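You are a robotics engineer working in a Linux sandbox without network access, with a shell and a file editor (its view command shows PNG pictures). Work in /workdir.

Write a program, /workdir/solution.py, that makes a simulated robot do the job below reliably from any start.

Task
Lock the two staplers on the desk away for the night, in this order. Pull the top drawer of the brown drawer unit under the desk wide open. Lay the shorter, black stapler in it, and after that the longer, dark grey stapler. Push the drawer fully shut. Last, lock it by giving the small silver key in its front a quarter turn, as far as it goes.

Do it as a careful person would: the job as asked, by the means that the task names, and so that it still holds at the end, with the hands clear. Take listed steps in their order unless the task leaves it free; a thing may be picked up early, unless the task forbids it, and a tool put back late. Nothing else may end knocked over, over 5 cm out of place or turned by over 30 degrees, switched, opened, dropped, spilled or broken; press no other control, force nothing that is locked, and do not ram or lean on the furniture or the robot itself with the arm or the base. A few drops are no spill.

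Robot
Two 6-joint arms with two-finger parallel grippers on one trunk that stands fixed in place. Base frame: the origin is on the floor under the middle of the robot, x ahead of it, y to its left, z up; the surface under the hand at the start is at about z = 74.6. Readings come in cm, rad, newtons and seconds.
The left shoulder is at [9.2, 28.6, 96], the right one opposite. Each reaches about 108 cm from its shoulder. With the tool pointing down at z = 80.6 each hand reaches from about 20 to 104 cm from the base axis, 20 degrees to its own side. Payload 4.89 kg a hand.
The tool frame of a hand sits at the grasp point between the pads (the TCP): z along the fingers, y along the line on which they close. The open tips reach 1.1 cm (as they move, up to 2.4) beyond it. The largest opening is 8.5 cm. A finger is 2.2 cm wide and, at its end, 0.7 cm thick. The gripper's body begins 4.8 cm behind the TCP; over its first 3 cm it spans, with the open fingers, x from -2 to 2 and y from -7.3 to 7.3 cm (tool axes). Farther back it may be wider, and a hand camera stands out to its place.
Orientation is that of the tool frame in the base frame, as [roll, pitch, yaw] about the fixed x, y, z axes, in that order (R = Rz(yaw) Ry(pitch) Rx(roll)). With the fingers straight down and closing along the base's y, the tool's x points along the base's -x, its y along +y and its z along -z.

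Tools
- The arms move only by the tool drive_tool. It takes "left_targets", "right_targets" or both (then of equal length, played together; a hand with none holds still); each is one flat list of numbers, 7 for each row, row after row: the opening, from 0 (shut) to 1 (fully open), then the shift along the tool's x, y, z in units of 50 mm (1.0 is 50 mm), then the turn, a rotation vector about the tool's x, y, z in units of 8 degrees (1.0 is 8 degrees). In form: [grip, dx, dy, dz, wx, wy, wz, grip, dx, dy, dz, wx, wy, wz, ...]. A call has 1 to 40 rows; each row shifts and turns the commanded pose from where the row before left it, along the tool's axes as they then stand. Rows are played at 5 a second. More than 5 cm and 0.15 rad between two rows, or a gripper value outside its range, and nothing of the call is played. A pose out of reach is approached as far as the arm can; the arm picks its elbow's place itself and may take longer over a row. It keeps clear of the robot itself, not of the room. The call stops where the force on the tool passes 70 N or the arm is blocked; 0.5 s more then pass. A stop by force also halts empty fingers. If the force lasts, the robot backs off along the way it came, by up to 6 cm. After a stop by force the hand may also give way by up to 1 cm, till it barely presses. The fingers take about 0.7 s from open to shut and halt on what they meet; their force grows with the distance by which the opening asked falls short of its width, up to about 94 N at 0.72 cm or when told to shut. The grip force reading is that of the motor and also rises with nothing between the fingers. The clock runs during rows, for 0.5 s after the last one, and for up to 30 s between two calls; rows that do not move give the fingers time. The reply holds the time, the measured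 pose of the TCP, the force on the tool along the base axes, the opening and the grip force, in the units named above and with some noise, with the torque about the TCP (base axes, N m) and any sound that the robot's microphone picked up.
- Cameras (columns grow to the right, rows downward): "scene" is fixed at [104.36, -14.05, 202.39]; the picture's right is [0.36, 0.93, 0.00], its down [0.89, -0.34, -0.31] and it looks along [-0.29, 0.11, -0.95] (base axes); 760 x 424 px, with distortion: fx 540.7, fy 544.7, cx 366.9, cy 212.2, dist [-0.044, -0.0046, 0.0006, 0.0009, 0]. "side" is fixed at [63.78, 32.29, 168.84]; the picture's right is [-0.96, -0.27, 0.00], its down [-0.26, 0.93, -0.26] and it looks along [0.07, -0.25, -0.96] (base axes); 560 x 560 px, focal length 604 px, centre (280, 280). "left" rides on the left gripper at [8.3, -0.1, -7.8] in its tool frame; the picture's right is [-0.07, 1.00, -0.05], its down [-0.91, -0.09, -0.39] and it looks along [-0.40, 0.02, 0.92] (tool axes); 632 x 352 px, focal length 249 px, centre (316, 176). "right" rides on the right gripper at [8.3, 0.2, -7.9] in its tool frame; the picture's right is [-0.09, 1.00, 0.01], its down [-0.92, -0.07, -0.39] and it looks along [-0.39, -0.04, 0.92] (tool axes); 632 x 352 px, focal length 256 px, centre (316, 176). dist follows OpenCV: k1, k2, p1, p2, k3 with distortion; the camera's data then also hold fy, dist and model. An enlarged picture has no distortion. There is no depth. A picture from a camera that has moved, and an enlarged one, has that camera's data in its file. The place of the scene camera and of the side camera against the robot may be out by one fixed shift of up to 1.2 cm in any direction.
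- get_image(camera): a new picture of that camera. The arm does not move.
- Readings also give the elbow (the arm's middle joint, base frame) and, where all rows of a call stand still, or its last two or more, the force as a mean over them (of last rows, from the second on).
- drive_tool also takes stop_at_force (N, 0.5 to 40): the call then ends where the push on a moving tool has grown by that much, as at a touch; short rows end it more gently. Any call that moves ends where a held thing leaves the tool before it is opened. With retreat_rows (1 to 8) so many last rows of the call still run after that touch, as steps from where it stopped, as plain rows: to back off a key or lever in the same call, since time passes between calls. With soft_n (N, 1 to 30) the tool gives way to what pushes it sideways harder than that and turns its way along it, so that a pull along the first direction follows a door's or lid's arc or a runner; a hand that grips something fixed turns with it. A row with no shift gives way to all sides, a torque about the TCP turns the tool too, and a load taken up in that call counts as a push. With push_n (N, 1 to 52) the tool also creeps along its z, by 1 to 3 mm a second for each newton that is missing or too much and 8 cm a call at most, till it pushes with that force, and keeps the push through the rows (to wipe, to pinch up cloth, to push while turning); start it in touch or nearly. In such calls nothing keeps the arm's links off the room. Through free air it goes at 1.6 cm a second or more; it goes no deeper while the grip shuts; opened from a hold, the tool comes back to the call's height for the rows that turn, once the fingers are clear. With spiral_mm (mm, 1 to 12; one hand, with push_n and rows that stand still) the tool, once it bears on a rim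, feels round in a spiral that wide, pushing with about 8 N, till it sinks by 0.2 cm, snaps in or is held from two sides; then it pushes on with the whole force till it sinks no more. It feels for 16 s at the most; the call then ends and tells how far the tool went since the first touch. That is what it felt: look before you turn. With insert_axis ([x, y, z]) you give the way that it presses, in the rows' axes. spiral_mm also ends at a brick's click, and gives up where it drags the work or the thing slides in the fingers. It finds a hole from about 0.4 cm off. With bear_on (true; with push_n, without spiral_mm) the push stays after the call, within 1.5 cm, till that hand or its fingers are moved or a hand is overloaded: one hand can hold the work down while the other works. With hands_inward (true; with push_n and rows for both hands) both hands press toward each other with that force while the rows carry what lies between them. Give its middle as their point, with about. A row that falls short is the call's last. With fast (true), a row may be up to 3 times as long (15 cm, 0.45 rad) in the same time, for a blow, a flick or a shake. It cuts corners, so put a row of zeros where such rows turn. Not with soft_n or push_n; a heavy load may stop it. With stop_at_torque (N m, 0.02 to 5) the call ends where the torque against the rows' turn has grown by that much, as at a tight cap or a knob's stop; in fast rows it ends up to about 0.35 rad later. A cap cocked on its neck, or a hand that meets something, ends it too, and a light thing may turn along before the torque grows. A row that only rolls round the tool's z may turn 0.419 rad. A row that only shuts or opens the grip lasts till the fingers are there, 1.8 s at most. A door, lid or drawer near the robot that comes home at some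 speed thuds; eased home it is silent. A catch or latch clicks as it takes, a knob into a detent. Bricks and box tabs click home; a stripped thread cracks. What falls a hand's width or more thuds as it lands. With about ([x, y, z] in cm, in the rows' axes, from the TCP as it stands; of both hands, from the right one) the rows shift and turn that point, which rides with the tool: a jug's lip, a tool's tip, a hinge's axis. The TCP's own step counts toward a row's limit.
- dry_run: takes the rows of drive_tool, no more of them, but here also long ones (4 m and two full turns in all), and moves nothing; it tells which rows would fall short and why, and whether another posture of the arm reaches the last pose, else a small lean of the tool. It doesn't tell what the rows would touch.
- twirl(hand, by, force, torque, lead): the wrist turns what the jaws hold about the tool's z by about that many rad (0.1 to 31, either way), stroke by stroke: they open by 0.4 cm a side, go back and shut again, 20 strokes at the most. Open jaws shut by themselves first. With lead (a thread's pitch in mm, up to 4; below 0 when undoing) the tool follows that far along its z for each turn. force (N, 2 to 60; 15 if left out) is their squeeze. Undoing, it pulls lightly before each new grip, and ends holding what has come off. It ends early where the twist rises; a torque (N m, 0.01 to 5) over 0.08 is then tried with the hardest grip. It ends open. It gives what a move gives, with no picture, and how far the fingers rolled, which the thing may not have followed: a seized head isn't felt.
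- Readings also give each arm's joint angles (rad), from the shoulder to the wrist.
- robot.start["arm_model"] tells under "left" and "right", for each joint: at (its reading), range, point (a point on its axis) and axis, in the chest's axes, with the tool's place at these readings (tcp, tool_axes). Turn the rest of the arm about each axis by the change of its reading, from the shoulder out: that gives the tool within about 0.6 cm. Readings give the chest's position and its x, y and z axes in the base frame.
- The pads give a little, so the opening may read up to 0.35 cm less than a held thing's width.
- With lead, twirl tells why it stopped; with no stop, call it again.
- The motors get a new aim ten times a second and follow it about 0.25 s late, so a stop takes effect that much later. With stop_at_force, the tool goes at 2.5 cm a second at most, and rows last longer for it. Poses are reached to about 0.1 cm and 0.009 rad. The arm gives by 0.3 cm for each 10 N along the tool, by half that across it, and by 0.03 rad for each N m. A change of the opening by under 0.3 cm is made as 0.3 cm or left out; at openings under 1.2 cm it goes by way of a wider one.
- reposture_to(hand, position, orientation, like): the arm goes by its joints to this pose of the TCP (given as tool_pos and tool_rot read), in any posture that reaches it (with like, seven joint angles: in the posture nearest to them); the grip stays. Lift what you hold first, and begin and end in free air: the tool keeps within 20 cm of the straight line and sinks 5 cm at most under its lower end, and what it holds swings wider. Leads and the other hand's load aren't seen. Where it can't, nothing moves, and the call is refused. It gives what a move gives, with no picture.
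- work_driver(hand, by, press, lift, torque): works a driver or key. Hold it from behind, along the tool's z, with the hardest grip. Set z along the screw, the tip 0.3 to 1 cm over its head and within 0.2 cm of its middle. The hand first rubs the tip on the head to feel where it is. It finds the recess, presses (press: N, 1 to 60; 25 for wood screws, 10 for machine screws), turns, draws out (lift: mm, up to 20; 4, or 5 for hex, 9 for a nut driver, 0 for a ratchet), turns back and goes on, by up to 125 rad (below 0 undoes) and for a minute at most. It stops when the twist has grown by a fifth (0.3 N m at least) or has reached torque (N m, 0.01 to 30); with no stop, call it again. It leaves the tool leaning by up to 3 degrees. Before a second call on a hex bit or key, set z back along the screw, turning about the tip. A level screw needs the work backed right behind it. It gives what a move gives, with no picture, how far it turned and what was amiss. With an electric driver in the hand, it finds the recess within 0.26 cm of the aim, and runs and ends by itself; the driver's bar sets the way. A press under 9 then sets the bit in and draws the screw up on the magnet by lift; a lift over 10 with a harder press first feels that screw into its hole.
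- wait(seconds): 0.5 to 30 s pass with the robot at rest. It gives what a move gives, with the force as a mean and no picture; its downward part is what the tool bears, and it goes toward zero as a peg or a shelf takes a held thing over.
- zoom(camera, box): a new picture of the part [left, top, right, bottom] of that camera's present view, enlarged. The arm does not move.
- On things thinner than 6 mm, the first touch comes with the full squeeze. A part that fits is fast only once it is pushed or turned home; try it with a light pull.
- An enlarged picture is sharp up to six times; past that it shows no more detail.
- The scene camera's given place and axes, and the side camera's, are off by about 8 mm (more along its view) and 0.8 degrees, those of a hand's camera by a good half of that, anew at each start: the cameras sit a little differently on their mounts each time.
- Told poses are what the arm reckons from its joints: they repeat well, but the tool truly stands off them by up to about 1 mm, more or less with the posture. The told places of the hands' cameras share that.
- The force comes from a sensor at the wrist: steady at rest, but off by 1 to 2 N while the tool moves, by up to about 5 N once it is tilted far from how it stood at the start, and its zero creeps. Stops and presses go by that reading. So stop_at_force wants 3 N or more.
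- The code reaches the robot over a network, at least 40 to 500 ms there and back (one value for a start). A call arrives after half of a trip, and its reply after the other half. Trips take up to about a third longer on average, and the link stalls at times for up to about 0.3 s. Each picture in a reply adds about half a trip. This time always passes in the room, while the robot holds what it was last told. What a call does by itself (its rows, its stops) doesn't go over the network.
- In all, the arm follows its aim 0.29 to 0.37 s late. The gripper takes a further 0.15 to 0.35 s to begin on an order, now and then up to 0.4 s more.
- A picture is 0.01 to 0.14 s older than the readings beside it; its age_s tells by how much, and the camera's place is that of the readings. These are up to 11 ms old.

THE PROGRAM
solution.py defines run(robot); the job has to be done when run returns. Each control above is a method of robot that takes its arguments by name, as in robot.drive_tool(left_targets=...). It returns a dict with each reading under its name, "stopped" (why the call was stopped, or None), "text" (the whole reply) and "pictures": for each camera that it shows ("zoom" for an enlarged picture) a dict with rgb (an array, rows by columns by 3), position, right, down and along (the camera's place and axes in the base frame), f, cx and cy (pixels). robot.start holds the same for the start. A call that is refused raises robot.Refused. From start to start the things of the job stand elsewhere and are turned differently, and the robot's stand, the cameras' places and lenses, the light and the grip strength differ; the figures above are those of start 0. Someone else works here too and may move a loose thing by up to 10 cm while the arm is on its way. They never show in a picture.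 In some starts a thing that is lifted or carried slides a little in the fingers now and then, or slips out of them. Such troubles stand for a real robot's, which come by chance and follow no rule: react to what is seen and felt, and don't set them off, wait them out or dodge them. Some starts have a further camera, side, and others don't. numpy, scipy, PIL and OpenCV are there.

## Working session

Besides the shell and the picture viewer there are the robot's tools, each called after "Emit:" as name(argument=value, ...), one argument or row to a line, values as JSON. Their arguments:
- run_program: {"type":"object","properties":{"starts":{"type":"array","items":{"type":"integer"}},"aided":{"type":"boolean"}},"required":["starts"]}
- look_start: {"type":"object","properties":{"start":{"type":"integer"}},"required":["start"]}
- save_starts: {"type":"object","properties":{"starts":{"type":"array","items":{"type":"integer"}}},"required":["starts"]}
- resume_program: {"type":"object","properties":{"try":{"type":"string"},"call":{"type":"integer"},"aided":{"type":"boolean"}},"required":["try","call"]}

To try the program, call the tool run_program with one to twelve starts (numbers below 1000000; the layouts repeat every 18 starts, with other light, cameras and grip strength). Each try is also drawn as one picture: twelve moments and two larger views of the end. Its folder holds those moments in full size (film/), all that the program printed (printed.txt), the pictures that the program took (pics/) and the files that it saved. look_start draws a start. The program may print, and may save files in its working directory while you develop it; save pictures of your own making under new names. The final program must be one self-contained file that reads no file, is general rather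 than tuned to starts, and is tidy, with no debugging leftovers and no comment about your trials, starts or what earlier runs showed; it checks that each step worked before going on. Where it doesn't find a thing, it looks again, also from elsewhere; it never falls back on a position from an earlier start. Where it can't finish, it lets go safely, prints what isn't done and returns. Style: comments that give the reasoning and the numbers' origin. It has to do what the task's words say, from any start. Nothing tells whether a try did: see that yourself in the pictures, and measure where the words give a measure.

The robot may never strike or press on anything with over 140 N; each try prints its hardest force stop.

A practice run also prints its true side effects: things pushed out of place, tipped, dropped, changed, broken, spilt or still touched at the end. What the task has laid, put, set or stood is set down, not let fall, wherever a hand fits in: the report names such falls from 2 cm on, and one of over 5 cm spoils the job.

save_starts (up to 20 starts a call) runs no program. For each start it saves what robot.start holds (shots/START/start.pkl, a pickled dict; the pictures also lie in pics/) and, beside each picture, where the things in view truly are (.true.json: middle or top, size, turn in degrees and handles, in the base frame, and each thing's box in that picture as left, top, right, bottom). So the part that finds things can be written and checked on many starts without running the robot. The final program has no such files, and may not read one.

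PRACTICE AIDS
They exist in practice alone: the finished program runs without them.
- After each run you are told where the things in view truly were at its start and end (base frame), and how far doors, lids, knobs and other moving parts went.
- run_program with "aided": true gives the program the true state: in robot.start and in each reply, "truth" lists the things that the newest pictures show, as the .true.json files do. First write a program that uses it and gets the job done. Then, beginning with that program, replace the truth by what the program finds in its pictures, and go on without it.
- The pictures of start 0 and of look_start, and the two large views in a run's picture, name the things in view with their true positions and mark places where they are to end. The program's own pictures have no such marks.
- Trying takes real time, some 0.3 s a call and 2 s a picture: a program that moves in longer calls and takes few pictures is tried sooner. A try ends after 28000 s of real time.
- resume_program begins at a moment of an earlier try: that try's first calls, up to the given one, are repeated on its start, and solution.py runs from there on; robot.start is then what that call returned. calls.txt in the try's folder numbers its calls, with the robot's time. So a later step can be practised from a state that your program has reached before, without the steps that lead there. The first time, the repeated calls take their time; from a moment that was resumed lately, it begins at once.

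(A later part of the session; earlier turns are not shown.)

View /workdir/dev/sheet.png

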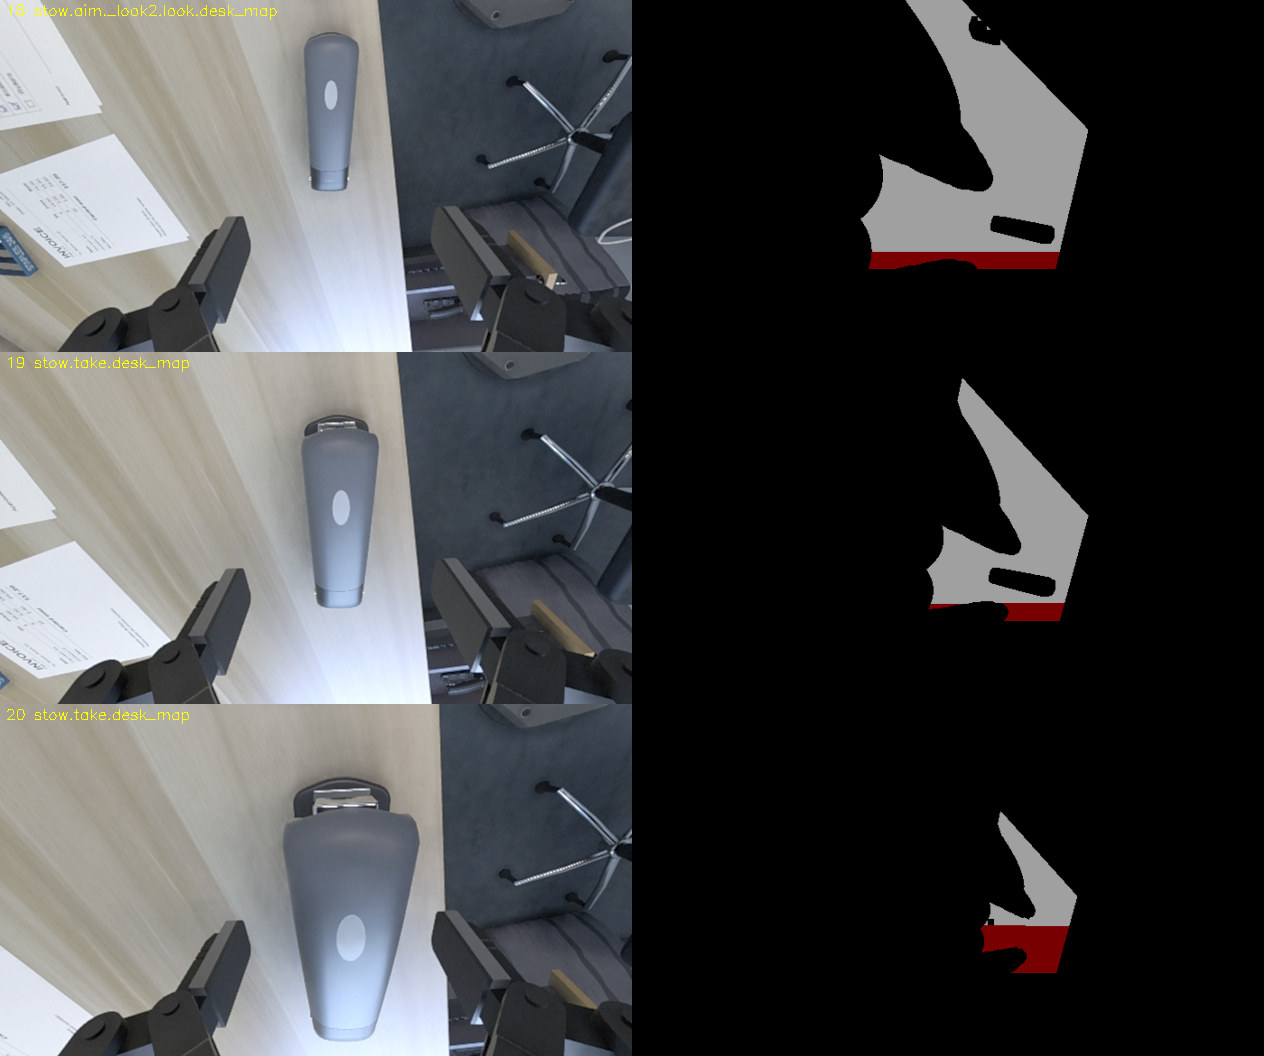

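```bash
cd /workdir/dev; cat src/h_drawer.py src/g_body.py src/z_run.py; grep -E "shut|lock" ../runs/010_start79/log.txt | sed -e 's/  */ /g' | cut -c1-220
```

```text
# ---------------------------------------------------------------- the drawer and its key

class DrawerWork:
    """The left hand's work at the unit."""

    BAR_OPENING = 3.0   # 0.65 cm a side over the bar's diagonal; wider, a fingertip meets the front
    BOW_OPENING = 3.6   # takes the 2.2 cm bow however it is turned

    def __init__(self, body):
        self.body, self.room, self.arm = body, body.room, body.arms[0]
        self.key_angle = 0.0

    @property
    def unit(self):
        return self.room.unit

    @property
    def outward(self):
        return self.unit.frame.R[:, 0]

    def viewpoints(self, y):
        """Poses from which the camera sees the whole front past the fingers."""
        axes = pointing(spin(Y, -65 * DEG) @ -X, X)
        return [self.unit.frame @ Pose((self.unit.opening + x, y + aside, z), axes)
                for aside in (0, 12) for x, z in ((22, 22), (26, 30), (16, 34))]

    def find(self):
        """Find the desk's edge, then the unit under it."""
        body, arm = self.body, self.arm
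        edge = find_desk_edge([body.view(camera) for camera in body.robot.start["pictures"]])
        if edge is None:
            for each in body.arms:   # from higher up, the next try sees more
                body.reach(each, each.tool.shifted(6 * Z))
            raise Trouble("the desk's edge is not seen")
        outward, point = edge
        frame = Pose(point - DESK_EDGE * outward + HANDLE_HEIGHT * Z, spin(Z, heading(outward)))
        # Till it is seen, plan as if the unit, and the wall beside it, stood close to the left.
        guess = frame.out((0, frame.into(arm.shoulder)[1] - 35, 0)), heading(outward)
        self.room.unit = DrawerUnit(*guess)
        for y in (None, 0, 30, 60):
            if y is not None and not body.go(arm, self.viewpoints(y)):
                continue
            view, unit = body.view(arm.side), DrawerUnit(*guess)
            if unit.search(view):
                unit.add(view, reaches=(2, 1, 0.4))
                if unit.agreement(0) > 0.5:
                    self.room.unit = unit
                    return
        raise Trouble("the drawer unit is not seen")

    def look(self):
        """Add the present view to the unit's fit, which must then explain the top drawer."""
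        view = self.body.view(self.arm.side)
        self.unit.add(view)
        if self.unit.agreement(1) < 0.5:
            self.unit.seek_opening(view)
            self.unit.add()
        if self.unit.agreement(1) < 0.5:
            self.unit.views.pop()
            raise Trouble("the top drawer's handle is not seen")

    def handle_pose(self, style, opening):
        """The tool on the bar, tilted down and skewed along it, which leaves the pads flat on it."""
        tilt, skew, along, roll, _ = style
        z = np.cos(skew * DEG) * spin(Y, -tilt * DEG) @ -X - np.sin(skew * DEG) * Y
        # The tips reach 1.3 cm past the bar's middle; skewed, their corners do.
        pose = Pose((opening, along, 0), pointing(z, roll * Y)).back(1.1 + abs(skew) / 100)
        return self.unit.frame @ pose

    def handle_style(self, goal):
        """The plainest grip with which the arm can come, slide the drawer and leave."""
        def awkwardness(style):
            tilt, skew, along, _, wrist = style
            return abs(tilt - 30) / 15 + abs(skew) / 10 + abs(along) / 3 + (wrist * self.arm.q[4] < 0)

        styles = product((30, 20, 40, 45, 10, 0), (0, 10, -10, 20, -20, 30, -30, 40),
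                         (0, 2.5, -2.5, 4.5, -4.5), (1, -1), (1, -1))
        # One centimetre more at both ends leaves room for what later views correct.
        way = np.sign(goal - TRAVEL / 2)
        openings = np.pad(np.linspace(self.unit.opening - way, goal + way, 16), 3, mode="edge")
        backs = np.pad(np.zeros(16), 3, mode="linear_ramp", end_values=4.5)
        for style in sorted(styles, key=awkwardness):
            shut = self.handle_pose(style, 0)
            poses = [shut.shifted(opening * self.outward).back(back) for opening, back in zip(openings, backs)]
            q = self.arm.solve(poses, style[4])
            if q is not None and self.room.gaps(self.arm, q[openings >= 0], self.BAR_OPENING,
                                                openings[openings >= 0]).min() >= 0:
                return style
        raise Trouble("the handle is out of reach")

    @contextmanager
    def holding_handle(self, goal):
        """Hold the bar; yields a function that tells the opening from the hand's place."""
        body, arm, unit = self.body, self.arm, self.unit
        style = self.handle_style(goal)
        body.grip(arm, self.BAR_OPENING)
        if not body.go(arm, [self.handle_pose(style, unit.opening).back(far) for far in (12, 8, 4.5)], style[4]):
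            raise Trouble("there is no room before the handle")
        self.look()
        body.reach(arm, self.handle_pose(style, unit.opening).back(3.5))
        self.look()
        grip = self.handle_pose(style, unit.opening)
        began = unit.opening
        try:
            body.move(arm, grip, 0.4, stop_at_force=6)
            if np.linalg.norm(arm.tool.p - grip.p) > 0.7:
                raise Trouble("the fingers met something before the bar lay between them")
            body.grip(arm, 0, rows=4, soft_n=5)
            taken = arm.tool.p
            unit.openings.append(began)

            def opening():
                if not 0.8 < arm.width < 2.0:   # the bar is 1.2 cm square, 1.7 over its edges
                    raise Trouble(f"the bar is not between the fingers, which stand {arm.width} cm apart")
                unit.openings[-1] = began + (arm.tool.p - taken) @ self.outward
                return unit.opening

            yield opening
        finally:
            body.grip(arm, self.BAR_OPENING)
            body.reach(arm, arm.tool.back(4.5), 1)
        self.look()

    def slide(self, by, step, **options):
        """Move the held drawer; the hand gives way sideways, so that the runners guide it."""
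        return self.body.move(self.arm, self.arm.tool.shifted(by * self.outward), step, soft_n=6, **options)

    def open(self):
        if self.body.go(self.arm, self.viewpoints(3)):
            self.look()
        with self.holding_handle(TRAVEL) as opening:
            if opening() < 2:
                self.slide(2.5, 0.3)   # slowly out of the catch
            self.slide(TRAVEL - 3 - opening(), 1.5)
            # Feel for the runners' end. A stiff drawer sets off the stop too: then pull harder.
            for force in (12, 25, 40):
                if opening() < TRAVEL - 1:
                    self.slide(TRAVEL + 1 - opening(), 0.3, stop_at_force=force)
            opening()
        if self.unit.opening < 0.92 * TRAVEL:
            raise Trouble(f"the drawer stands only {self.unit.opening:.1f} cm open")

    def shut(self):
        body, arm = self.body, self.arm
        with self.holding_handle(0) as opening:
            if opening() > 2.5:
                self.slide(2 - opening(), 1.5)
            # Ease it home, and press harder only as long as its catch has not clicked.
            for force in (20, 40):
                self.slide(-1.5 - opening(), 0.2, stop_at_force=force)
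                if "click" in body.reply["text"] and opening() < 0.5:
                    break
            else:
                body.play(arm, [arm.tool] * 8, push_n=52, insert_axis=(-self.outward @ arm.tool.R).tolist())
            opening()
        if self.unit.opening > 0.4:
            raise Trouble(f"the drawer still stands {self.unit.opening:.1f} cm open")

    def key_pose(self, style, angle, out=0):
        """The tool on the bow, which is upright at angle 0 and turns clockwise to lock."""
        tilt, roll, _ = style
        bow = self.unit.lock + (BOW_OUT + out) * self.outward
        axes = self.unit.frame.R @ pointing(spin(Y, -tilt * DEG) @ -X, roll * Z)
        return Pose(bow, axes).back(1.3).turned(-self.outward, angle, bow)

    def key_style(self):
        """A grip with which the wrist has the whole quarter turn, and ten degrees, before it."""
        angles = np.linspace(0, 100, 21) * DEG
        for style in product((20, 10, 30, 0, -10, -20, 40, -30, -40), (1, -1), (-1, 1)):
            if all(self.room.follow(self.arm, [self.key_pose(style, angle, out) for angle in angles],
                                    self.BOW_OPENING, style[2]) is not None for out in (0, 5)):
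                return style
        raise Trouble("the key is out of reach")

    def lock(self):
        body, arm, unit = self.body, self.arm, self.unit
        style = self.key_style()
        body.grip(arm, self.BOW_OPENING)
        # Close-ups of the lock plate along the turn to come give its axis to half a millimetre.
        for angle, out in ((90 * DEG, 5), (45 * DEG, 5), (self.key_angle, 5)):
            if not body.go(arm, [self.key_pose(style, angle, out)], style[2]):
                raise Trouble("there is no room before the key")
            view = body.view(arm.side)
            unit.add(view, body.close_up(arm.side, view, unit.lock, 4))
        if unit.agreement(2) < 0.4:
            raise Trouble("the lock is not seen")
        grip = self.key_pose(style, self.key_angle)
        try:
            body.move(arm, grip, 0.4, stop_at_force=5)
            if np.linalg.norm(arm.tool.p - grip.p) > 0.7:
                raise Trouble("the fingers met something before the key lay between them")
            body.grip(arm, 0, rows=4, soft_n=3)
            self.turn_key(self.key_pose(style, 0))
        finally:
            body.grip(arm, self.BOW_OPENING)
            body.reach(arm, arm.tool.shifted(5 * self.outward), 1)

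    def turn_key(self, upright):
        """Turn the held key to its stop. The flat bow between flat pads turns as they do."""
        body, arm = self.body, self.arm

        def turn(to, step, torque):
            axis = self.unit.lock
            count = int(abs(to - self.key_angle) / step) + 2
            stopped = body.play(arm, [arm.tool.turned(-self.outward, angle, axis)
                                      for angle in np.linspace(0, to - self.key_angle, count)],
                                stop_at_torque=torque)
            if not 0.1 < arm.width < 0.6:   # the bow is 0.3 cm thick
                raise Trouble(f"the key is not flat between the fingers, which stand {arm.width} cm apart")
            self.key_angle = -self.outward @ upright.R @ upright.turn_to(arm.tool)
            return stopped

        # A stiff lock gets a firmer twist, but never more than fingers give a small key.
        for torque in (0.4, 0.7, 1.0):
            if self.key_angle < 75 * DEG and turn(80 * DEG, 0.05, torque):
                continue
            if turn(100 * DEG, 0.015, torque) and self.key_angle > 86 * DEG:
                return
        raise Trouble(f"the key has no stop at a quarter turn: it stands at {self.key_angle / DEG:.0f} degrees")

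    def leave(self):
        """Draw the hand well clear of the unit."""
        tool = self.arm.tool
        poses = [tool.shifted(out * self.outward + up * Z) for out in (12, 8, 4) for up in (15, 8, 0)]
        self.body.go(self.arm, poses, np.sign(self.arm.q[4]))


# ---------------------------------------------------------------- moving and looking

class Body:
    """The robot's controls in terms of poses."""

    def __init__(self, robot):
        self.robot, self.reply = robot, robot.start
        self.arms = [Arm(robot.start, side) for side in ("left", "right")]
        self.room = Room(self.arms)

    def call(self, control, **arguments):
        try:
            return getattr(self.robot, control)(**arguments)
        except self.robot.Refused as refusal:
            raise Trouble(f"{control} was refused: {refusal}") from refusal

    def command(self, control, **arguments):
        """Run a control that moves; gives why it stopped, or None."""
        self.reply = self.call(control, **arguments)
        for arm in self.arms:
            arm.read(self.reply)
        return self.reply["stopped"]

    def view(self, camera):
        return View(self.call("get_image", camera=camera)["pictures"][camera], self.arms)

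    def close_up(self, camera, view, point, half):
        """An enlarged picture of what lies within half (cm) of a point of the present view."""
        size = half * view.focal[0] / view.camera.into(point)[2]
        box = np.clip(view.pixels(point) + [[-size], [size]], 0, view.rgb.shape[1::-1])
        reply = self.call("zoom", camera=camera, box=box.astype(int).ravel().tolist())
        return View(reply["pictures"]["zoom"], self.arms)

    def play(self, arm, poses, **options):
        """Drive through the poses, one to a row; the first is where the tool stands."""
        rows = np.array([[arm.asked / OPEN, *(a.into(b.p) / 5), *(a.turn_to(b) / (8 * DEG))]
                         for a, b in zip(poses, poses[1:])])
        for k in range(0, len(rows), 40):
            targets = {f"{arm.side}_targets": rows[k:k + 40].ravel().tolist()}
            if stopped := self.command("drive_tool", **targets, **options):
                return stopped
        return None

    def move(self, arm, pose, step=2.5, **options):
        """Go straight to a pose at step cm a row; gives why it stopped early, or None."""
        return self.play(arm, line([arm.tool, pose], step), **options)

    def reach(self, arm, pose, step=2.5):
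        """The same through free air, where it has to arrive."""
        self.arrived(arm, pose, self.move(arm, pose, step))

    def arrived(self, arm, pose, stopped):
        if stopped or np.linalg.norm(arm.tool.p - pose.p) > 1.5:
            raise Trouble(f"the {arm.side} hand did not arrive: {stopped or 'it fell short'}")

    def grip(self, arm, width, rows=1, **options):
        if abs(width - arm.asked) > 0.05:
            arm.asked = width
            self.play(arm, [arm.tool] * (rows + 1), **options)

    def travel(self, arm, goal):
        """Go to a posture by a free way, resting at each corner so as not to cut it."""
        route = self.room.route(arm, goal)
        for corner in route[1:]:
            # As many rows as keep the fastest part of the leg within 4 cm and 0.12 rad a row.
            probe = arm.poses(np.linspace(arm.q, corner, 21))
            pace = max(max(np.linalg.norm(b.p - a.p) / 4, np.linalg.norm(a.turn_to(b)) / 0.12)
                       for a, b in zip(probe, probe[1:]))
            q = np.linspace(arm.q, corner, int(max(20 * pace, np.abs(corner - arm.q).max() / 0.12)) + 2)
            regular = np.abs(q[:, 4]) >= SINGULAR
            regular[[0, -1]] = True
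            rows = np.flatnonzero(regular)
            for k, part in enumerate(np.split(q[rows], np.flatnonzero(np.diff(rows) > 1) + 1)):
                poses = arm.poses(part)
                if k:
                    angles = Rotation.from_matrix(poses[0].R).as_euler("xyz")
                    self.arrived(arm, poses[0], self.command(
                        "reposture_to", hand=arm.side, position=poses[0].p.tolist(),
                        orientation=angles.tolist(), like=np.insert(part[0], 2, 0).tolist()))
                self.arrived(arm, poses[-1], self.play(arm, line([arm.tool, *poses[1:]], 4.8, 0.145)))

    def go(self, arm, poses, wrist=1):
        """Travel to the first of the poses that is free and in reach; False if none is."""
        for pose in poses:
            q = self.room.follow(arm, [pose], arm.width, wrist)
            if q is not None:
                if np.abs(q[0] - arm.q).max() > 0.01:
                    self.travel(arm, q[0])
                return True
        return False


# ---------------------------------------------------------------- the job

def run(robot):
    body = Body(robot)
    drawer, staplers = DrawerWork(body), StaplerWork(body)
    # Each step checks its own result and ends with the hands free, so it can be tried again.
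    steps = [("find the drawer unit", drawer.find, 3),
             ("look over the desk", staplers.survey, 2),
             ("pull the top drawer open", drawer.open, 4),
             ("lay in the black stapler", lambda: staplers.stow(BLACK), 2),
             ("lay in the grey stapler", lambda: staplers.stow(GREY), 2),
             ("push the drawer shut", drawer.shut, 4),
             ("lock it", drawer.lock, 3),
             ("draw the hand back", drawer.leave, 2)]
    for k, (name, step, tries) in enumerate(steps):
        for _ in range(tries):
            try:
                step()
                break
            except Trouble as trouble:
                print(f"Trying to {name}: {trouble}.")
        else:
            print("Not done:", "; ".join(name for name, _, _ in steps[k:]) + ".")
            return
    print("Done: both staplers lie in the top drawer, which is shut and locked.")
196.0 shut.holding_handle.grip l 1 p [13.92 4.98 31.33] F [-1.2 0.1 -1.3] M [-0.02 -0.05 0. ] w 3.0 
199.7 shut.holding_handle.go.travel l 14 p [41.82 0.02 5.79] F [-1.7 -1. -0.9] M [ 0.05 -0.04 -0.12] w 3.0 
 pic 27 shut.holding_handle.look left
201.7 shut.holding_handle.reach.move l 2 p [38.43 0.01 2.88] F [-1.4 -0.8 -1.2] M [ 0.05 0.01 -0.09] w 3.0 
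 pic 28 shut.holding_handle.look left
205.1 shut.holding_handle.move l 9 p [35.7 0.02 0.73] F [-1.1 -0.7 -0.6] M [ 0.06 -0.02 -0.09] w 3.0 
207.7 shut.holding_handle.grip l 4 p [35.68 0.02 0.57] F [ 1.5 -1. -1.4] M [ 0.16 -0.45 -1.33] w 1.6 
213.0 shut.slide.move l 22 p [ 3.57 -0.2 0.31] F [ 1.1 -2.7 -3.2] M [ 0.08 0.21 -0.15] w 1.6 left hand out of reach, approached as far as the arm can: row 22 (row 22: joint 3 at its end (1 is at the shoulder); short by 0
214.2 shut.slide.move l 22 p [ 3.59 -0.2 0.31] F [-1.5 -7.8 -4.5] M [0.54 0.94 0.72] w 1.6 left hand out of reach, approached as far as the arm can: row 1 (row 1: joint 3 at its end (1 is at the shoulder); short by 0.0 c
215.3 shut.slide.move l 22 p [ 3.57 -0.2 0.32] F [ 1.9 -9.2 -3.3] M [ 0.25 -0.71 0. ] w 1.6 left hand out of reach, approached as far as the arm can: row 1 (row 1: joint 3 at its end (1 is at the shoulder); short by 0.0 
216.4 shut l 7 p [ 3.57 -0.2 0.32] F [ 2.5 -12.2 -5.5] M [ 0.28 -0.19 -0.36] w 1.6 left hand out of reach, approached as far as the arm can: row 1 (row 1: joint 3 at its end (1 is at the shoulder); short by 0.0 cm and 0.
218.8 shut.holding_handle.grip l 1 p [ 3.6 -0.21 0.36] F [ 2.1 -0.7 -0.8] M [ 0.18 0.11 -0.25] w 2.96 
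220.8 shut.holding_handle.reach.move l 5 p [ 6.53 -1.57 3.27] F [-1. -1.4 -1.3] M [ 0.16 0.07 -0.23] w 3.0 
 pic 29 shut.holding_handle.look left
223.9 shut.holding_handle.go.travel l 7 p [12.93 0.01 8.49] F [-1.4 -0.5 -0.8] M [ 0.03 -0.04 -0.09] w 3.0 
 pic 30 shut.holding_handle.look left
226.4 shut.holding_handle.reach.move l 4 p [6.32 0.01 2.88] F [-0.8 -0.9 -1. ] M [ 0.07 0.06 -0.11] w 3.0 
 pic 31 shut.holding_handle.look left
230.0 shut.holding_handle.move l 9 p [ 3.73 -0.03 0.73] F [-0.7 -0.4 -1.7] M [ 0.03 0.15 -0.06] w 3.0 
232.6 shut.holding_handle.grip l 4 p [ 3.71 -0.01 0.63] F [-1.4 -1.2 -1.6] M [0.06 0.06 0.29] w 1.6 
233.7 shut.slide.move l 1 p [ 2.92 -0.03 0.61] F [ 1.2 -1.4 -1.2] M [ 0.16 0.77 -0.01] w 1.6 
237.4 shut.slide.move l 18 p [ 0.85 -0.04 0.64] F [ 3.9 2.6 -0.1] M [ 0.02 -0.95 0.1 ] w 1.6 stopped in row 15 (left hand): the force on the tool changed by as much as was asked; the commanded pose now l heard: click
239.3 shut.holding_handle.grip l 1 p [ 0.85 -0.04 0.65] F [-0.9 -0.6 -0.9] M [ 0.05 0.02 -0.08] w 3.04 
241.3 shut.holding_handle.reach.move l 5 p [ 4.15 -0.09 3.7 ] F [-1.1 -0. -1.1] M [-0.01 0.02 -0.03] w 3.04 
 pic 32 shut.holding_handle.look left
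243.8 lock.grip l 1 p [ 4.15 -0.1 3.72] F [-1. -0.2 -1.1] M [ 0.03 0.03 -0.05] w 3.64 
247.0 lock.go.travel l 6 p [ 15.99 -11.3 14.33] F [-0.7 -1.2 -1.6] M [ 0.08 0.21 -0.22] w 3.64 
249.3 lock.go.travel l 2 p [13.17 -4.27 13.67] F [-0.1 -2.1 -1.1] M [ 0.12 0.18 -0.3 ] w 3.64 
251.0 lock.go.travel l reposture_to p [ 6.88 28.25 14.11] F [-0.7 -3.6 -0.4] M [-0.14 0.15 -0.52] w 3.64 
252.2 lock.go.travel l 1 p [ 6.9 30.69 13.91] F [-0.1 -3. -0.7] M [-0.1 0.15 -0.41] w 3.64 
255.0 lock.go.travel l 9 p [ 2.18 40.52 -0.81] F [-1. -2. -1.1] M [-0.02 0.22 -0.36] w 3.64 
257.7 lock.go.travel l 9 p [ 6.02 15.22 2.24] F [-1.4 0.2 -2.1] M [-0.15 0.3 0.08] w 3.64 
 pic 33 lock left
 pic 34 lock.close_up left
261.3 lock.go.travel l 7 p [ 5.91 15.02 2.48] F [-1.6 -0.1 -1.1] M [-0.06 0.1 0. ] w 3.64 
 pic 35 lock left
 pic 36 lock.close_up left
265.0 lock.go.travel l 7 p [ 6.05 14.74 2.65] F [-1.2 -1.3 -1.6] M [ 0.04 0.17 -0.22] w 3.64 
 pic 37 lock left
 pic 38 lock.close_up left
270.0 lock.move l 13 p [ 0.99 14.75 2.59] F [-0.4 -1.2 -1.3] M [ 0.05 0.17 -0.18] w 3.64 
272.5 lock.grip l 4 p [ 1. 14.73 2.58] F [-0.7 -0.9 -0.7] M [-0.06 -0.06 -0.12] w 0.28 
280.0 lock.turn_key.turn l 28 p [ 1.04 15.15 2.23] F [-0.8 -0.4 -1.6] M [-0.04 0.26 -0.05] w 0.28 
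283.8 lock.turn_key.turn l 24 p [ 1.02 15.14 2.15] F [-0.7 0.1 -1.8] M [-0.02 0.29 0.22] w 0.28 stopped in row 15 (left hand): the torque grew by the amount asked; the commanded pose is now the measured one
286.4 lock.grip l 1 p [ 1.01 15.16 2.04] F [-1.1 0.4 -1.5] M [-0.12 0.22 0.06] w 3.6 
288.6 lock.reach.move l 6 p [ 5.98 15.19 2.07] F [-1.7 0.2 -1.6] M [-0.13 0.23 0.07] w 3.6 
```

```bash
cd /workdir/dev; cat rec.py; for r in ../runs/010_*; do echo $r; grep -E "(open|shut)\.(slide|holding_handle.(grip|reach))" $r/log.txt | sed -e 's/  */ /g; s/holding_handle/hh/' | cut -c1-105 | grep -vE "hh.grip l 1" ; done 2>/dev/null | head -120
```

```text
# ---- dev recorder
import pickle, sys, traceback, time
np.set_printoptions(precision=2, suppress=True, linewidth=200)
PICS, TRUTH, LOG = [], {}, open('log.txt', 'w')
def log(*a): print(*a, file=LOG, flush=True)
def _truth(r):
    for x in r.get('truth') or []: TRUTH[x['name']] = x
_call = Body.call
def _rec(self, control, **kw):
    if not TRUTH: _truth(self.robot.start)
    r = _call(self, control, **kw); _truth(r)
    names = [f.name for f in traceback.extract_stack()]; names = names[len(names) - names[::-1].index('run'):-1]
    where = '.'.join(n for n in names if n not in ('command', 'play', '<lambda>', '__enter__', '__exit__', 'view'))
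    U = self.room.unit
    if control in ('get_image', 'zoom'):
        p = dict(r['pictures']['zoom' if control == 'zoom' else kw['camera']])
        p.update(name='%d %s' % (len(PICS), where), cam=kw['camera'], T=dict(TRUTH), read={k: v for k, v in self.reply.items() if k not in ('pictures', 'truth')},
                 unit=U and dict(origin=U.origin.copy(), yaw=U.yaw, mount=U.mount.copy(), opening=U.opening, k=len(U.openings)),
                 known=[(s.kind.name, s.place, s.yaw, s.lying) for s in self.room.staplers.values()])
        PICS.append(p); log('   pic', p['name'], kw['camera'])
    else:
        h = kw.get('hand') or ('right' if 'right_targets' in kw else 'left'); F = U.frame if U else Pose()
        log('%.1f' % r['t'], where, h[0], control if control != 'drive_tool' else len(kw[h + '_targets']) // 7, 'p', F.into(r[h + '_tool_pos']), 'F', np.round(r[h + '_wrist_force'] @ F.R, 1), 'M', r[h + '_wrist_torque'] @ F.R,
            'w', r[h + '_width'], (r['stopped'] or '')[:110], *[l[:160] for l in r['text'].split('\n') if not l.startswith(('left_', 'right_', 'chest', 't:', 'left joints', 'right joints', 'stopped'))])
    return r
Body.call = _rec
_add = DrawerUnit.add
def _add2(self, *v, **k):
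    _add(self, *v, **k); e = ''
    if 'drawer key' in TRUTH: e = 'lockerr %s trueopen %s' % ((self.lock - TRUTH['drawer key']['pivot']) @ self.frame.R, TRUTH.get('top drawer', {}).get('now'))
    log('   fit', self.origin, '%.2f' % (self.yaw / DEG), 'size %.3f' % self.size, 'ls', self.lock_shift, 'mount', self.mount[:3], self.mount[3:] / DEG, 'open', np.array(self.openings), 'agree', np.array([self.agreement(p) for p in range(3)]), e)
DrawerUnit.add = _add2
def _show(s, frame):
    e = ''
    if s.kind.name in TRUTH:
        T = TRUTH[s.kind.name]; yaw = np.radians(T['yaw'] + 90); e = ' err %s %.0f' % (((s.place - T['centre']) @ spin(Z, yaw))[:2], wrap(s.yaw - yaw) / DEG)
    return '%s%s %.2f %s %.0f%s%s' % (s.kind.name[:5], ' SIDE' * s.lying, s.score, frame.into(s.place)[:2], wrap(s.yaw - heading(frame.R[:, 0])) / DEG, ' old' * (not s.fresh), e)
_look = StaplerWork.look
def _look2(self, *c):
    r = _look(self, *c); log('   seen', *[_show(s, self.frame) + ';' for s in self.room.staplers.values()]); return r
StaplerWork.look = _look2
_run = run
def run(robot):
    t = time.process_time()
    try: globals().get('explore', _run)(robot)
    except Exception: traceback.print_exc(file=sys.stdout)
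    finally: pickle.dump((PICS, {k: v for k, v in robot.start.items()}), open('pics.pkl', 'wb')); log('cpu', time.process_time() - t)
../runs/010_start57
23.3 open.hh.reach.move l 4 p [3.99 0. 2.34] F [-0.1 1.1 -1.9] M [-0.01 0.2 0.17] w 3.0 
28.6 open.hh.grip l 4 p [ 0.97 -0.03 0.5 ] F [ 0. 0.3 -2.1] M [ 0.08 -0.03 -0.06] w 1.53 
31.4 open.slide.move l 9 p [ 3.37 -0.03 0.48] F [-3.5 0.9 -1.5] M [0.16 0.34 0.51] w 1.48 
36.3 open.slide.move l 20 p [33.12 -0.05 0.48] F [-3.3 6. -2. ] M [-0.3 0.73 0.39] w 1.48 
39.5 open.slide.move l 13 p [35.97 -0.04 0.46] F [-2.2 1.2 -2.3] M [ 0.01 0.13 -0.13] w 1.48 stopped in r
43.3 open.hh.reach.move l 5 p [39.94 -0.03 2.6 ] F [-0.4 1.1 -2.5] M [-0.06 0.25 0.17] w 2.95 
201.4 shut.hh.reach.move l 1 p [38.75 0.06 2.28] F [-0.3 0.9 -2.3] M [0.02 0.2 0.13] w 3.0 
206.9 shut.hh.grip l 4 p [35.79 -0.02 0.44] F [ 1.7 1.1 -2.4] M [ 0.15 0.29 -0.42] w 1.48 
212.2 shut.slide.move l 22 p [ 3.06 -0.01 0.44] F [ 2.8 1.7 -2.7] M [-0.1 0.36 -0.09] w 1.48 
216.4 shut.slide.move l 18 p [ 0.82 -0.02 0.46] F [ 1.7 2.3 -2.4] M [-0.16 0.45 0.11] w 1.48 stopped in r
219.8 shut.hh.reach.move l 5 p [ 4.76 -0. 2.66] F [-0.5 1.2 -2.5] M [-0.04 0.26 0.17] w 2.95 
../runs/010_start59
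19.2 open.hh.reach.move l 4 p [ 4.1 -0.02 2.33] F [ 2.3 -1. 0.8] M [ 0.03 0.06 -0.12] w 3.05 
24.3 open.hh.grip l 4 p [ 0.93 -0.08 0.5 ] F [ 0.7 -1.7 0.2] M [0.12 0.88 0.26] w 1.51 
26.9 open.slide.move l 9 p [ 3.33 -0.07 0.51] F [-0.2 -0.9 1.2] M [-0.23 1.15 0.23] w 1.48 
31.6 open.slide.move l 20 p [32.94 -0.08 0.46] F [-0.1 -4.4 -1.8] M [ 0.29 -0.04 0.62] w 1.43 
34.9 open.slide.move l 14 p [36.02 -0.12 0.42] F [ 2.8 -0.4 0.7] M [0.1 0.5 0.1] w 1.43 stopped in row 14
38.3 open.hh.reach.move l 5 p [40.11 -0.12 2.31] F [ 2.7 -1.3 1.2] M [ 0.04 0. -0.15] w 2.97 
170.2 shut.hh.reach.move l 1 p [38.85 -0.01 2.32] F [ 2.9 -0.7 1.2] M [ 0.02 0.06 -0.07] w 3.0 
175.4 shut.hh.grip l 4 p [35.74 -0.01 0.51] F [ 3.6 -1.6 0.3] M [ 0.19 0.51 -0.45] w 1.48 
180.6 shut.slide.move l 22 p [3.04 0.18 0.4 ] F [6. 3.4 3.8] M [-0.05 0.88 -0.52] w 1.48 
184.6 shut.slide.move l 19 p [0.58 0.17 0.35] F [7.3 2.4 0.9] M [-0.3 0.58 -0.04] w 1.48 stopped in row 1
187.7 shut.hh.reach.move l 5 p [4.42 1.32 2.28] F [ 2.2 -0.7 0.4] M [ 0.02 0.07 -0.16] w 2.97 
../runs/010_start65
27.2 open.hh.reach.move l 4 p [3.99 0.01 2.32] F [-0.6 0.4 0.7] M [-0.03 -0.11 0.04] w 3.03 
33.6 open.hh.grip l 4 p [ 1.18 -0. 0.38] F [5.6 0.2 1. ] M [-0.16 -0.33 -0.01] w 1.52 
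36.4 open.slide.move l 9 p [ 3.39 -0.03 0.38] F [-3. -0.8 -0.7] M [-0.28 0.25 0.14] w 1.52 
41.5 open.slide.move l 20 p [33.26 -0.27 0.38] F [-4.2 -6.1 -4.3] M [ 0.46 -0.03 0.37] w 1.52 
44.9 open.slide.move l 13 p [36.22 -0.3 0.37] F [-2.2 0.3 0.8] M [-0.09 -0.26 -0.07] w 1.48 stopped in ro
48.6 open.hh.reach.move l 5 p [40.21 -0.42 2.53] F [-1.4 0.1 0.3] M [-0.03 -0.13 -0.01] w 3.0 
../runs/010_start66
20.0 open.hh.reach.move l 4 p [ 4.14 -0.01 2.35] F [ 1.7 -1.5 3.7] M [ 0.15 -0.32 -0.19] w 3.0 
24.9 open.hh.grip l 4 p [ 1.04 -0.04 0.44] F [ 1.7 -2.5 3.6] M [ 0.26 -0.24 -0.27] w 1.52 
27.5 open.slide.move l 9 p [ 3.38 -0.04 0.41] F [-0.8 -1.7 3.9] M [ 0.17 -0.52 -0.11] w 1.52 
32.3 open.slide.move l 20 p [32.99 -0.06 0.45] F [-2.4 1.5 4.2] M [ 0.14 -0.36 -0.02] w 1.52 
35.6 open.slide.move l 14 p [36.06 -0.08 0.42] F [-0.5 0.4 3.6] M [ 0.07 -0.13 -0.04] w 1.48 stopped in r
38.8 open.hh.reach.move l 5 p [39.93 0.01 2.75] F [ 1. -1.4 4. ] M [ 0.1 -0.41 -0.16] w 2.96 
224.9 shut.hh.reach.move l 1 p [38.84 0.08 2.31] F [ 1.4 -1.7 4.3] M [ 0.13 -0.42 -0.18] w 3.04 
230.2 shut.hh.grip l 4 p [35.89 -0.05 0.37] F [ 4.1 -1.6 4.2] M [ 0.07 -0.35 -0.22] w 1.52 
235.4 shut.slide.move l 22 p [ 2.96 -0.01 0.38] F [ 4.8 -0.9 -0.4] M [-0.22 -0.19 -0.32] w 1.52 
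239.2 shut.slide.move l 18 p [ 0.91 -0.02 0.38] F [ 4.3 -0.1 3.6] M [ 0.15 -0.39 -0.21] w 1.52 stopped in
242.7 shut.hh.reach.move l 5 p [4.76 0.01 2.64] F [ 1.8 -1.2 4. ] M [ 0.1 -0.33 -0.15] w 2.96 
../runs/010_start67
18.3 open.hh.reach.move l 4 p [ 3.58 -0.07 3.02] F [-0.4 -0.4 -0.2] M [-0.01 -0.03 -0.05] w 3.04 
23.2 open.hh.grip l 4 p [ 0.95 -0.02 0.66] F [-1.3 -0.5 -0.4] M [-0. 0.33 -0.09] w 1.61 
26.1 open.slide.move l 9 p [ 3.42 -0.02 0.67] F [-3.7 -0.1 -0.5] M [-0.37 0.15 0.14] w 1.61 
30.8 open.slide.move l 20 p [32.87 -0.16 0.66] F [-3.5 0.5 -4.8] M [ 0.16 -0.27 0.14] w 1.61 
34.0 open.slide.move l 14 p [36. -0.19 0.68] F [-2.9 0.8 -0.5] M [-0.22 0.19 0.22] w 1.61 stopped in row 
37.1 open.hh.reach.move l 5 p [39.51 -0.13 3.49] F [-0.6 0.2 -0.5] M [-0.07 -0. 0.01] w 3.04 
179.2 shut.hh.reach.move l 1 p [38.89 -0.01 2.32] F [ 0.2 -0.1 -0.4] M [-0.06 0.03 0.01] w 2.99 
184.3 shut.hh.grip l 4 p [35.83 -0.04 0.41] F [ 1.2 0.7 -1. ] M [-0.38 0.7 0.57] w 1.48 
189.4 shut.slide.move l 22 p [ 3.04 -0.02 0.38] F [ 2.7 -3.9 2.7] M [ 0.23 0.58 -0.36] w 1.48 
192.9 shut.slide.move l 18 p [ 0.87 -0.01 0.33] F [ 3.5 -1.6 -0.5] M [-0.11 0.1 0.02] w 1.43 stopped in r
196.0 shut.hh.reach.move l 5 p [4.89 0.03 2.25] F [-0.2 0.1 -0.7] M [-0.09 0.04 0.01] w 2.96 
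../runs/010_start70
24.9 open.hh.reach.move l 4 p [4.08 0.01 2.29] F [-2.7 -5.9 1.2] M [ 0.48 -0.21 -0.69] w 3.03 
30.7 open.hh.grip l 4 p [ 1.03 -0.02 0.44] F [-0.5 -6.9 1.5] M [ 0.06 -0.24 -1.68] w 1.53 
33.5 open.slide.move l 9 p [ 3.4 -0.04 0.41] F [-4.2 -6.1 0.6] M [-0.11 0.15 -0.34] w 1.5 
38.5 open.slide.move l 20 p [33.04 -0.24 0.38] F [ -6.3 -10.5 -4. ] M [ 0.38 0.88 -0.38] w 1.5 
41.9 open.slide.move l 14 p [36.06 -0.27 0.35] F [-4.4 -6. 0.7] M [ 0.36 0.33 -0.71] w 1.43 stopped in ro
45.5 open.hh.reach.move l 5 p [40.11 -0.58 2.27] F [-4. -5.7 1. ] M [ 0.39 -0.24 -0.74] w 3.03 
209.0 shut.hh.reach.move l 1 p [38.83 -0.02 2.28] F [-2.7 -5.9 1. ] M [ 0.47 -0.19 -0.69] w 2.99 
214.9 shut.hh.grip l 4 p [35.82 0. 0.4 ] F [-1. -6.5 1.5] M [ 0.6 0.15 -1.34] w 1.5 
220.3 shut.slide.move l 22 p [3.06 0.06 0.35] F [-0.3 -5.8 3.3] M [ 0.2 0.34 -0.78] w 1.43 
224.2 shut.slide.move l 19 p [0.87 0.06 0.3 ] F [-0.3 -6.4 1.6] M [ 0.08 -0.06 -1.62] w 1.43 stopped in r
227.7 shut.hh.reach.move l 5 p [4.9 0.06 2.2 ] F [-3.9 -6.1 0.9] M [ 0.41 -0.21 -0.72] w 2.96 
../runs/010_start78
23.5 open.hh.reach.move l 4 p [3.63 2.55 2.93] F [ 1.1 -0.7 0.2] M [0.01 0.06 0. ] w 3.01 
29.1 open.hh.grip l 4 p [0.98 2.53 0.63] F [5.5 0.5 0.7] M [-0.27 0.29 0.71] w 1.61 
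31.8 open.slide.move l 9 p [3.23 2.52 0.66] F [-2.7 -3.5 0.2] M [ 0.46 0.77 -0.98] w 1.61 
36.6 open.slide.move l 20 p [32.97 2.48 0.63] F [-2.4 1.8 -9.5] M [-0.67 0.07 -0.95] w 1.61 
40.0 open.slide.move l 14 p [36.08 2.47 0.64] F [ 1.6 1.1 -0.2] M [ 0.37 0.09 -1.76] w 1.61 stopped in ro
43.7 open.hh.reach.move l 5 p [39.63 2.51 3.51] F [ 0. -1.4 0. ] M [ 0.06 -0.01 -0.07] w 3.01 
380.4 shut.hh.reach.move l 2 p [38.42 2.49 2.95] F [ 0.9 -1.2 0. ] M [ 0.04 0.09 -0.03] w 3.04 
386.3 shut.hh.grip l 4 p [35.75 2.5 0.59] F [ 2.2 -3.3 0.3] M [ 0.67 0.23 -1.52] w 1.61 
391.7 shut.slide.move l 22 p [2.77 2.51 0.61] F [0.3 3.4 0.1] M [ 0.32 1.08 -0.08] w 1.61 
395.2 shut.slide.move l 18 p [0.83 2.52 0.59] F [ 3.6 -0.1 0. ] M [ 0.38 0.43 -1.04] w 1.61 stopped in ro
398.6 shut.hh.reach.move l 5 p [4.33 2.48 3.38] F [ 0.2 -0.4 0.4] M [-0.03 -0.05 0.06] w 3.01 
../runs/010_start79
23.4 open.hh.reach.move l 4 p [ 3.64 -0.06 2.97] F [-1.4 -0.4 -1.1] M [ 0.02 -0. -0.05] w 3.0 
29.0 open.hh.grip l 4 p [0.93 0.1 0.56] F [ 5.4 1.4 -1.4] M [-0.14 -0.4 -0.17] w 1.6 
31.8 open.slide.move l 9 p [3.19 0.1 0.52] F [-3.4 0.8 -2. ] M [-0.09 0.75 0.33] w 1.56 
36.8 open.slide.move l 20 p [33.01 0.12 0.52] F [-4.5 1.1 2.5] M [ 0.56 -0.29 0.75] w 1.56 
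40.2 open.slide.move l 14 p [35.98 0.12 0.51] F [-3.7 -1. -1.7] M [ 0.2 -0.26 1.77] w 1.56 stopped in row
43.7 open.hh.reach.move l 5 p [39.68 0.21 3.09] F [-1.4 -0.8 -2.1] M [ 0.04 0.12 -0.12] w 3.0 
201.7 shut.hh.reach.move l 2 p [38.43 0.01 2.88] F [-1.4 -0.8 -1.2] M [ 0.05 0.01 -0.09] w 3.0 
207.7 shut.hh.grip l 4 p [35.68 0.02 0.57] F [ 1.5 -1. -1.4] M [ 0.16 -0.45 -1.33] w 1.6 
213.0 shut.slide.move l 22 p [ 3.57 -0.2 0.31] F [ 1.1 -2.7 -3.2] M [ 0.08 0.21 -0.15] w 1.6 left hand ou
214.2 shut.slide.move l 22 p [ 3.59 -0.2 0.31] F [-1.5 -7.8 -4.5] M [0.54 0.94 0.72] w 1.6 left hand out 
215.3 shut.slide.move l 22 p [ 3.57 -0.2 0.32] F [ 1.9 -9.2 -3.3] M [ 0.25 -0.71 0. ] w 1.6 left hand out
220.8 shut.hh.reach.move l 5 p [ 6.53 -1.57 3.27] F [-1. -1.4 -1.3] M [ 0.16 0.07 -0.23] w 3.0 
226.4 shut.hh.reach.move l 4 p [6.32 0.01 2.88] F [-0.8 -0.9 -1. ] M [ 0.07 0.06 -0.11] w 3.0 
232.6 shut.hh.grip l 4 p [ 3.71 -0.01 0.63] F [-1.4 -1.2 -1.6] M [0.06 0.06 0.29] w 1.6 
233.7 shut.slide.move l 1 p [ 2.92 -0.03 0.61] F [ 1.2 -1.4 -1.2] M [ 0.16 0.77 -0.01] w 1.6 
237.4 shut.slide.move l 18 p [ 0.85 -0.04 0.64] F [ 3.9 2.6 -0.1] M [ 0.02 -0.95 0.1 ] w 1.6 stopped in r
241.3 shut.hh.reach.move l 5 p [ 4.15 -0.09 3.7 ] F [-1.1 -0. -1.1] M [-0.01 0.02 -0.03] w 3.04 
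```

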